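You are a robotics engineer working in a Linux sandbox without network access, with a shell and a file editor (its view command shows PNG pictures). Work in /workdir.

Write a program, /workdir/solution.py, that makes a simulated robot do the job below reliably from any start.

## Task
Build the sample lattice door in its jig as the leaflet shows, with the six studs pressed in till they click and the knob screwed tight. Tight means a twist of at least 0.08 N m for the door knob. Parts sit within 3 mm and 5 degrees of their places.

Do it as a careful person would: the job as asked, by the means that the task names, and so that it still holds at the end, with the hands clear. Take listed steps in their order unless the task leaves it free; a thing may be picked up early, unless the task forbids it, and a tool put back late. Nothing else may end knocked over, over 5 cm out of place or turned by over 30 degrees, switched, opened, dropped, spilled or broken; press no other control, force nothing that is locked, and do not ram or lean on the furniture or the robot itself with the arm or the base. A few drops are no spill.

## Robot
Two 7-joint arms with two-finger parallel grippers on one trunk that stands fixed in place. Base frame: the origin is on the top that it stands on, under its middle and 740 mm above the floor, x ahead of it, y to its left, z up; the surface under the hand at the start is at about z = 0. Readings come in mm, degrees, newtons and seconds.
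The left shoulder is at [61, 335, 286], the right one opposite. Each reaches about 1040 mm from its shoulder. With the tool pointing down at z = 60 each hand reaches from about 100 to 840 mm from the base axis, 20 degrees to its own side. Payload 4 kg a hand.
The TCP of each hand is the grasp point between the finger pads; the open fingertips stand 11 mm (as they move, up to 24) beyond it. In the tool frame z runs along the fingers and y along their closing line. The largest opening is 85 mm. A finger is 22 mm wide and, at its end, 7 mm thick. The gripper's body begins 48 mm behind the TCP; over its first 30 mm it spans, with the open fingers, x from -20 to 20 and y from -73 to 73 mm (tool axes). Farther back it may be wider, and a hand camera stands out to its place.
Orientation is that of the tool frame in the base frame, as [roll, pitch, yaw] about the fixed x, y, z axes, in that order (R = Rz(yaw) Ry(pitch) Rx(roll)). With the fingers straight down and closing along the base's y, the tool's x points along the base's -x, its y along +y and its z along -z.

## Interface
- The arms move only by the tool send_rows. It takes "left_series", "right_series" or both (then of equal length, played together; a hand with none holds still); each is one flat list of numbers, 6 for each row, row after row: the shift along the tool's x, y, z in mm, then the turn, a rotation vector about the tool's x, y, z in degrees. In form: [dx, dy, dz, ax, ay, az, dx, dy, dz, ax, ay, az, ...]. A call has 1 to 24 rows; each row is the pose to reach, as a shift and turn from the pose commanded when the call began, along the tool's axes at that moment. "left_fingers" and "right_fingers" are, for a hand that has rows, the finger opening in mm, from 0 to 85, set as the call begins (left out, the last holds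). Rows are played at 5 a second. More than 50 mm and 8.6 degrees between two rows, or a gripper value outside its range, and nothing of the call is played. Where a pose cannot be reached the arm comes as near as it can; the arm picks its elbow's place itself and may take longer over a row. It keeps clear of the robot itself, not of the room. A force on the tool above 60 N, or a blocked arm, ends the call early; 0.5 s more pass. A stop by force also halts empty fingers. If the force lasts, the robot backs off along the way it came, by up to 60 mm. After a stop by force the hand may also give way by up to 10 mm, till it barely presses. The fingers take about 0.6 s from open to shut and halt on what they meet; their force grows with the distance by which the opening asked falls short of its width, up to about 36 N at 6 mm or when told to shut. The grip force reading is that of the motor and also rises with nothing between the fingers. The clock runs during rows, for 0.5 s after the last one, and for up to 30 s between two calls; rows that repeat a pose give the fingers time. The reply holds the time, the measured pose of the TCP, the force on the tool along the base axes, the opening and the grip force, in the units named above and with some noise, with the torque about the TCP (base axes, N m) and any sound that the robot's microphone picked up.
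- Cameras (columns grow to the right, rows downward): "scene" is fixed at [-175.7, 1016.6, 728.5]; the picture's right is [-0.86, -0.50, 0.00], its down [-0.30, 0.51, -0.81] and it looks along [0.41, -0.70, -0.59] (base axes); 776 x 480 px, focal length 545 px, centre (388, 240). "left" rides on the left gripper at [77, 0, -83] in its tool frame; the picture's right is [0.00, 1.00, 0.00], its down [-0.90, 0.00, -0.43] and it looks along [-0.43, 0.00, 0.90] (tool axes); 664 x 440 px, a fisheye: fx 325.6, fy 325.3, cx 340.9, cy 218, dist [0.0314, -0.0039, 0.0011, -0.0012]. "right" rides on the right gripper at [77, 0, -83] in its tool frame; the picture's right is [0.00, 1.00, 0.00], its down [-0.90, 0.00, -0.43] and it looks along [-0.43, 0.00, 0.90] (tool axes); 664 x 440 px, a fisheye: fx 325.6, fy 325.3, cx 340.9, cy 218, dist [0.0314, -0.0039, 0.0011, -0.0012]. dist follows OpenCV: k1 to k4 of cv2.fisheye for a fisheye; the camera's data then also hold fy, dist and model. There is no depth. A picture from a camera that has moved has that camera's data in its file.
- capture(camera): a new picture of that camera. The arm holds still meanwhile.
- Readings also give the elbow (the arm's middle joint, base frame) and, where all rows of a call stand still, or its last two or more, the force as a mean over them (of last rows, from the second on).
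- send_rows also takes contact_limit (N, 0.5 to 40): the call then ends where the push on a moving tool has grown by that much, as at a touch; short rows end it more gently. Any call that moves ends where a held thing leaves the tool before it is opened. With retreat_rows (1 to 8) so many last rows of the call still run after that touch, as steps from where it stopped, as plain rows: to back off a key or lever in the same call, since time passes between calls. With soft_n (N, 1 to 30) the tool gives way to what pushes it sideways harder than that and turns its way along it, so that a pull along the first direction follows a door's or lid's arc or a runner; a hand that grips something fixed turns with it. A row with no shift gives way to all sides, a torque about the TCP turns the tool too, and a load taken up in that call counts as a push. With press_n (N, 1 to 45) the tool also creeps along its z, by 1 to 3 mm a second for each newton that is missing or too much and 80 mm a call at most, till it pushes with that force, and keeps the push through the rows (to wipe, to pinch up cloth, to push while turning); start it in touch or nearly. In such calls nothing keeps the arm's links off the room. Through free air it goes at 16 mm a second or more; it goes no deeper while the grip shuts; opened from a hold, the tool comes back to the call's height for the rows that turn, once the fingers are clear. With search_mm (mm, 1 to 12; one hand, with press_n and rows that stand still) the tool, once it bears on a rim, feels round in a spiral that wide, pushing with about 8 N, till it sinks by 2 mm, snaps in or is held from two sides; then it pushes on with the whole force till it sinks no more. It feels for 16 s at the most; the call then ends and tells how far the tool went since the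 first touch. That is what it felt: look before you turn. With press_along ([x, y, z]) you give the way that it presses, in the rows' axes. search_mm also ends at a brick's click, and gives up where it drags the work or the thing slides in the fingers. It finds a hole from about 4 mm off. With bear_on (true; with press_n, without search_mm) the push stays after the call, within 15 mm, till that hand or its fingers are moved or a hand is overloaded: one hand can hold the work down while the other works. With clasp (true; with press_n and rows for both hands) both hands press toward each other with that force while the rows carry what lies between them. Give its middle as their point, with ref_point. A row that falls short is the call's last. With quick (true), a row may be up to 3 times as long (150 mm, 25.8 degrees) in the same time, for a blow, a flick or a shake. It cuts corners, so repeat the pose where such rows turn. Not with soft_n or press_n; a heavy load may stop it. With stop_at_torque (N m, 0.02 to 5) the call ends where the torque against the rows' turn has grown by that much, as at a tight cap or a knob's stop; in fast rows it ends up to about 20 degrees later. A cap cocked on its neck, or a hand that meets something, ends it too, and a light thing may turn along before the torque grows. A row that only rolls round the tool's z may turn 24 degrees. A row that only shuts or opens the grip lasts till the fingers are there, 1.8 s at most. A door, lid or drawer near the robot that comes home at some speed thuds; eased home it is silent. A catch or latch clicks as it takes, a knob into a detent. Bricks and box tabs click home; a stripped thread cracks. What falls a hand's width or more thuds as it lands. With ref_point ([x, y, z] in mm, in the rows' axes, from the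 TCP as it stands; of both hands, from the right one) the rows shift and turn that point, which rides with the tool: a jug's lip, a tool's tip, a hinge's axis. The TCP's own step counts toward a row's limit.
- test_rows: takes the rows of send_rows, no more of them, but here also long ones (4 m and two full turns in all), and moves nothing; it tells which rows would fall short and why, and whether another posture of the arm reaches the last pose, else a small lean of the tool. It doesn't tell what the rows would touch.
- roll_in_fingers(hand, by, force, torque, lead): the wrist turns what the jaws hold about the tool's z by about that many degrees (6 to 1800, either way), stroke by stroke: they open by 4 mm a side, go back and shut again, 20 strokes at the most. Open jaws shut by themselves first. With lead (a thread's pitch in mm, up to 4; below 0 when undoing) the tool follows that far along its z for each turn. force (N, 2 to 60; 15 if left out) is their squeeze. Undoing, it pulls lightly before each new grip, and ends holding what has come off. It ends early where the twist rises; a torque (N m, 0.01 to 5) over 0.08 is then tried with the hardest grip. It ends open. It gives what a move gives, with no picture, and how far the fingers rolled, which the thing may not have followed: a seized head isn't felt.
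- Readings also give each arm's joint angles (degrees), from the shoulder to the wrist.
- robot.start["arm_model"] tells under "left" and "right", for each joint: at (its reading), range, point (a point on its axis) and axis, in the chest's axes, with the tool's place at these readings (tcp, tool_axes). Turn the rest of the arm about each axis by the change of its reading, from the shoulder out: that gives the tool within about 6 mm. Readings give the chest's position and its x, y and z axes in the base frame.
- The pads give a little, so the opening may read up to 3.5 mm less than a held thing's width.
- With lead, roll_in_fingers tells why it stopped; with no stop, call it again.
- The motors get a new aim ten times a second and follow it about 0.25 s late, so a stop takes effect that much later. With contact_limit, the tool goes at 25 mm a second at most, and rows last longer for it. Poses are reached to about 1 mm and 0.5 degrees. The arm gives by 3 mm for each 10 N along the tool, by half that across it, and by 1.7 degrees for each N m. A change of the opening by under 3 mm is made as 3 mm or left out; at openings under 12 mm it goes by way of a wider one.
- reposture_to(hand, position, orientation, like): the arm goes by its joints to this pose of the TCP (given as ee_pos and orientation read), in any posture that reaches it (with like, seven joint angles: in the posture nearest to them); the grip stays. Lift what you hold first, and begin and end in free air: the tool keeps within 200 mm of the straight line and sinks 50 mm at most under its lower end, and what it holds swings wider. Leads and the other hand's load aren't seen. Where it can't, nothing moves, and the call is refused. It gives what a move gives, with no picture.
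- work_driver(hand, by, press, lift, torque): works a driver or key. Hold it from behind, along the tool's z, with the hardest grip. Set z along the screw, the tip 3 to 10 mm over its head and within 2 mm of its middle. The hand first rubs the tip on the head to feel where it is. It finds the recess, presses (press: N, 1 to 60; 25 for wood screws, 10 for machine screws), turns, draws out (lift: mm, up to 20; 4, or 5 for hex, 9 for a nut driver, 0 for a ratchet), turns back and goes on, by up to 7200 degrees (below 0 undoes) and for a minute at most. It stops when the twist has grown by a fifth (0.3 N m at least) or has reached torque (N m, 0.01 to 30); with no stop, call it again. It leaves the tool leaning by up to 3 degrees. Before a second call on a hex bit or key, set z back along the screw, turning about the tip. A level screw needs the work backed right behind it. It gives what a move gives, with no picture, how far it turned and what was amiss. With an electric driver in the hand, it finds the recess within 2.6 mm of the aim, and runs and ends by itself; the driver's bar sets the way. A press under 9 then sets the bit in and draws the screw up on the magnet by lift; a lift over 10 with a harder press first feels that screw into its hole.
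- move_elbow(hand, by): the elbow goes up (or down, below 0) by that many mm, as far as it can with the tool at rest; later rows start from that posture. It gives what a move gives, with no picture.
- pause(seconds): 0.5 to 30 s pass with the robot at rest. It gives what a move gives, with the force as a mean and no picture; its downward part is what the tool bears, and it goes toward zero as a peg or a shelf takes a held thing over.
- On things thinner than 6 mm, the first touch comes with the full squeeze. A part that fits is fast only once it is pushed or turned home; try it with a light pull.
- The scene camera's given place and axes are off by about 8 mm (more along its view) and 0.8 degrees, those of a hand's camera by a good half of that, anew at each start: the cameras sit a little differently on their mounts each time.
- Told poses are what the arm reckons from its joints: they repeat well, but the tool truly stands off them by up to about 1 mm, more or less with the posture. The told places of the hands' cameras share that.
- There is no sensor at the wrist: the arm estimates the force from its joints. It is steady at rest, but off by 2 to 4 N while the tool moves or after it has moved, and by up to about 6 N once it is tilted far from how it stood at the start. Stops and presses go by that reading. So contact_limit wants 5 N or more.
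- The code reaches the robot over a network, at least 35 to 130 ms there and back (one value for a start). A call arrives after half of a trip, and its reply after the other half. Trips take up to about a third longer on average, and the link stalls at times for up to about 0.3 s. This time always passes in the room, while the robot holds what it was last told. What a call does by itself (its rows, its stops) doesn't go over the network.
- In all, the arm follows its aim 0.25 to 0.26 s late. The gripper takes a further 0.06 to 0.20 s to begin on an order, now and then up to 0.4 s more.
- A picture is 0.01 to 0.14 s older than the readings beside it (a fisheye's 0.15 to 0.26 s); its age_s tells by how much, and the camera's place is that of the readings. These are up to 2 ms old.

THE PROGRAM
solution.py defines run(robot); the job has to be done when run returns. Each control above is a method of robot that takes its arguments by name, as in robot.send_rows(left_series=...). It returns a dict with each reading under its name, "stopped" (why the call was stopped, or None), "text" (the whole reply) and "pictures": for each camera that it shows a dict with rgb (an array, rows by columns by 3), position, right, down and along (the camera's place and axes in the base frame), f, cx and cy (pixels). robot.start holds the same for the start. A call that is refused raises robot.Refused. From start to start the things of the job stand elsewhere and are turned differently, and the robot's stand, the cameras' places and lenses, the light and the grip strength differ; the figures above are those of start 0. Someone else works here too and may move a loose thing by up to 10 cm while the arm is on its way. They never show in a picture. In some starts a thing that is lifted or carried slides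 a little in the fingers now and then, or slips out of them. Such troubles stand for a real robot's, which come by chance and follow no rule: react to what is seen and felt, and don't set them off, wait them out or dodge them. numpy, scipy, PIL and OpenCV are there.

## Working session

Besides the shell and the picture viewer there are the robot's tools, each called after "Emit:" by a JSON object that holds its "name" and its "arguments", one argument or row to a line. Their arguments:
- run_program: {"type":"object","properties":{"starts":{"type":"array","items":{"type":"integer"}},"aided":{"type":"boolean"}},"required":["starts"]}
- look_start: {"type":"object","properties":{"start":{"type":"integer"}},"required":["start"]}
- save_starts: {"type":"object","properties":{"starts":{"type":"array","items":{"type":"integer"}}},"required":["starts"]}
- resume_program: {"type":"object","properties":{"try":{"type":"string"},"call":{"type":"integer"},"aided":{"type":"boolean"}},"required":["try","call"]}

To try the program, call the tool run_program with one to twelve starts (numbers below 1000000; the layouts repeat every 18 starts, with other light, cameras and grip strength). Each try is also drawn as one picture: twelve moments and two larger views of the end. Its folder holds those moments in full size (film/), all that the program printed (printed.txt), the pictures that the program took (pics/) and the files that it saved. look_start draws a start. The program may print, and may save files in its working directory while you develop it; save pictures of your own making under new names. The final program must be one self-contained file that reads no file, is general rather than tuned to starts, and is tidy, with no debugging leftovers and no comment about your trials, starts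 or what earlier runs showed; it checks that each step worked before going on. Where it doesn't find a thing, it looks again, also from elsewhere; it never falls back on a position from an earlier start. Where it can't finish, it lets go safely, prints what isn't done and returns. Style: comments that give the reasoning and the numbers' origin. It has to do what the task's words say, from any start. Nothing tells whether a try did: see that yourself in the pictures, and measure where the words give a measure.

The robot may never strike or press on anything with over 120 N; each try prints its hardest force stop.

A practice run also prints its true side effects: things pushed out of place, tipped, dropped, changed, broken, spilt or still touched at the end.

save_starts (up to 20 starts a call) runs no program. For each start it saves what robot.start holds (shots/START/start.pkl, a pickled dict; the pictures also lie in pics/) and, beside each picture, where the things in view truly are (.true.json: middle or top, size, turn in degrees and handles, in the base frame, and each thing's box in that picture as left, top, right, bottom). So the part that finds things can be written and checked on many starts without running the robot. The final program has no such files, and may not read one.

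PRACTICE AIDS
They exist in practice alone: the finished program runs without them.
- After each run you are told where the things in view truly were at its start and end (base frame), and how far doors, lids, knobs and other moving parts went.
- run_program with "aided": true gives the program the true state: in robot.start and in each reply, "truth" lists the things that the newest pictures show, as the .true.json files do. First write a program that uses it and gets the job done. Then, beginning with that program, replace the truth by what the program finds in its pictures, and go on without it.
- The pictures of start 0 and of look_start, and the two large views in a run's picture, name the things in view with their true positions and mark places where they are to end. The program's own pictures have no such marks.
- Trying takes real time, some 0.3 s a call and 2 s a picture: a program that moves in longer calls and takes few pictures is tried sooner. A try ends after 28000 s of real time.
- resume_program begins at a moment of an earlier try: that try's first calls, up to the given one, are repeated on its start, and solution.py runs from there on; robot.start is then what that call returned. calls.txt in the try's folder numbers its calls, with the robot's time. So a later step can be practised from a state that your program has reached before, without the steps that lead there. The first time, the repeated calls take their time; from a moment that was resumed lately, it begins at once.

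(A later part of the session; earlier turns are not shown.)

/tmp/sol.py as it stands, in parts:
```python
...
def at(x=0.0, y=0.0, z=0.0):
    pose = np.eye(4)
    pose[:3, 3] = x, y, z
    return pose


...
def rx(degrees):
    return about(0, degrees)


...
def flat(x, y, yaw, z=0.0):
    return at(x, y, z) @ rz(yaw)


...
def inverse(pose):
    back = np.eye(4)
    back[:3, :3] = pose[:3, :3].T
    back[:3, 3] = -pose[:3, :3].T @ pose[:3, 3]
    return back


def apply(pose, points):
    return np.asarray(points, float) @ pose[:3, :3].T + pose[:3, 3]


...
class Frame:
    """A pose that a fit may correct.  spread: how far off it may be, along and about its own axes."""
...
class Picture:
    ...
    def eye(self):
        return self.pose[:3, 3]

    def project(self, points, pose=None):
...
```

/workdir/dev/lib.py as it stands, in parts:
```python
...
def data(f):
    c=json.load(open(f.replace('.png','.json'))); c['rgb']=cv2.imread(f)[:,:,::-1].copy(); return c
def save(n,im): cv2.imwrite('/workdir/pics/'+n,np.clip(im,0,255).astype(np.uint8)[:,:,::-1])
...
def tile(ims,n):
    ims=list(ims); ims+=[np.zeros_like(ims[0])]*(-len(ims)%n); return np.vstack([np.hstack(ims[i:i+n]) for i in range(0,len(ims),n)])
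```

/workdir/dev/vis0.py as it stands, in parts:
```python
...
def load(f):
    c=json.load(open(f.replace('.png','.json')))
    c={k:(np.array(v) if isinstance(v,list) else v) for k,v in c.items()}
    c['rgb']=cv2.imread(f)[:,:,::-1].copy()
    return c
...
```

View /workdir/pics/a.png

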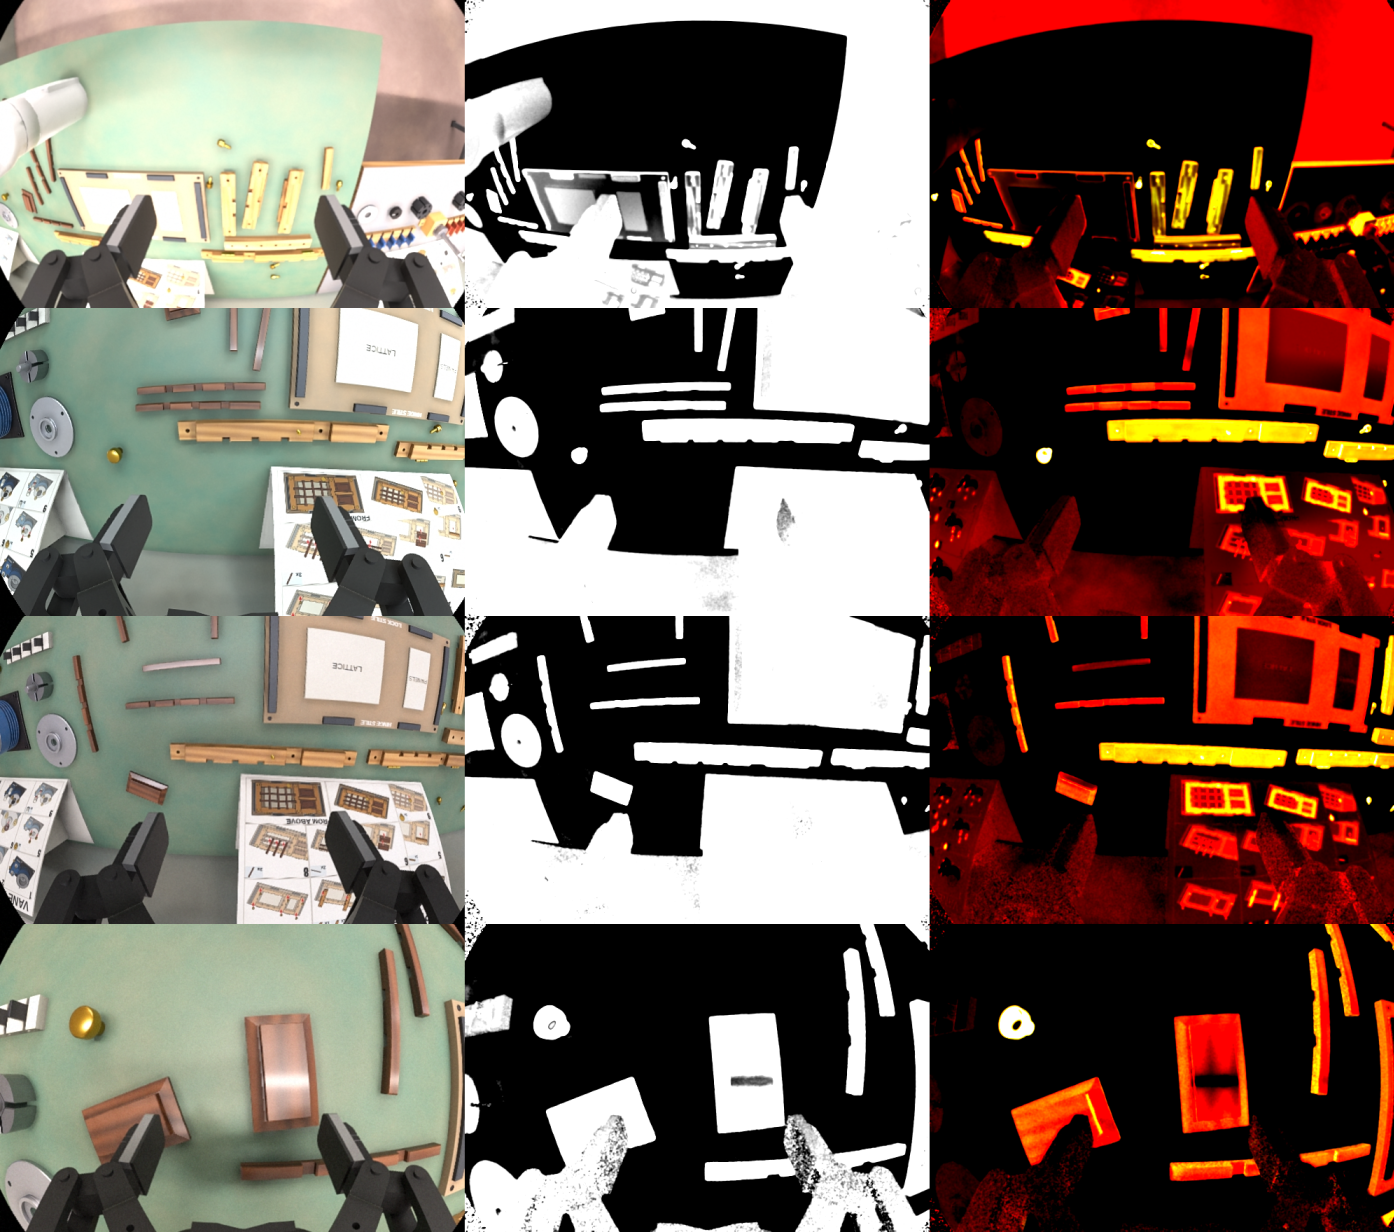

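```bash
cd /workdir/dev; python3 - <<'E'
from lib import *
d=pickle.load(open('../shots/16/start.pkl','rb'))
m=d['arm_model']['left']; print({k:(v if k!='joints' else v[:2]) for k,v in m.items()} if isinstance(m,dict) else m)
def wire(im,p,box,pose=np.eye(4),col=(255,0,0)):
    b=np.reshape(box,(3,2))
    for ax in range(3):
        for s in itertools.product((0,1),(0,1)):
            P=np.zeros((30,3)); P[:,ax]=np.linspace(*b[ax],30); P[:,(ax+1)%3]=b[(ax+1)%3,s[0]]; P[:,(ax+2)%3]=b[(ax+2)%3,s[1]]
            W=apply(pose,P); ok=apply(inverse(p.pose),W)[:,2]>20
            if ok.sum()>1: cv2.polylines(im,[np.round(p.project(W[ok])).astype(np.int32)],False,col,1)
ims=[]
for f,J in (('../shots/16/pics/000_scene.png',flat(325.5,20,-90)),('../runs/007_start0/pics/000_scene.png',flat(325,120,-90)),('../runs/007_start0/pics/008_left.png',flat(325,120,-90)),('../runs/007_start0/pics/011_left.png',flat(325,120,-90)),('../runs/007_start0/pics/015_left.png',flat(325,120,-90)),('../runs/007_start0/pics/019_right.png',flat(325,120,-90))):
    p=Picture(data(f),Frame(np.eye(4))); im=p.rgb.copy()
    wire(im,p,(-190,190,-100,100,0,12),J); wire(im,p,(-210,210,0,0,0,297),J@at(0,215)@rx(-32))
    wire(im,p,(-45,45,-45,45,0,60),col=(0,0,255)); wire(im,p,(-20,20,-20,20,60,600),col=(0,0,255))
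    for s in (1,-1): wire(im,p,(-46,46,-46,46,0,330),at(60,330*s),col=(0,120,255))
    wire(im,p,(570,1100,-200,200,0,0),J,(255,0,255)); wire(im,p,(-560,-1000,-200,200,0,0),J,(255,0,255))
    ims.append(cv2.copyMakeBorder(im,0,480-im.shape[0],0,776-im.shape[1],0))
save('a.png',tile(ims,2))
E
```

```text
{'at': [-11.74, 24.25, -33.64, 92.19, 14.21, 67.87, 155.04], 'range': [[-175.0, 175.0], [-126.0, 126.0], [-175.0, 175.0], [2.0, 145.0], [-175.0, 175.0], [-117.0, 117.0], [-175.0, 175.0]], 'point': [[60.0, 330.0, -128.3], [58.9, 335.3, 0.0], [142.2, 359.1, 191.8], [224.7, 370.8, 385.1], [397.7, 283.5, 308.1], [486.6, 242.0, 268.2], [486.6, 241.8, 100.7]], 'axis': [[0.0, 0.0, -1.0], [-0.2035, 0.9791, 0.0], [0.4022, 0.0836, 0.9117], [0.3251, 0.9179, -0.2275], [0.8399, -0.3908, -0.3765], [0.4218, 0.9067, -0.0002], [0.0, -0.0002, -1.0]], 'slides': [False, False, False, False, False, False, False], 'tcp': [486.6, 241.7, -41.3], 'tool_axes': [[-1.0, -0.0002, 0.0], [-0.0002, 1.0, -0.0002], [0.0, -0.0002, -1.0]]}
```

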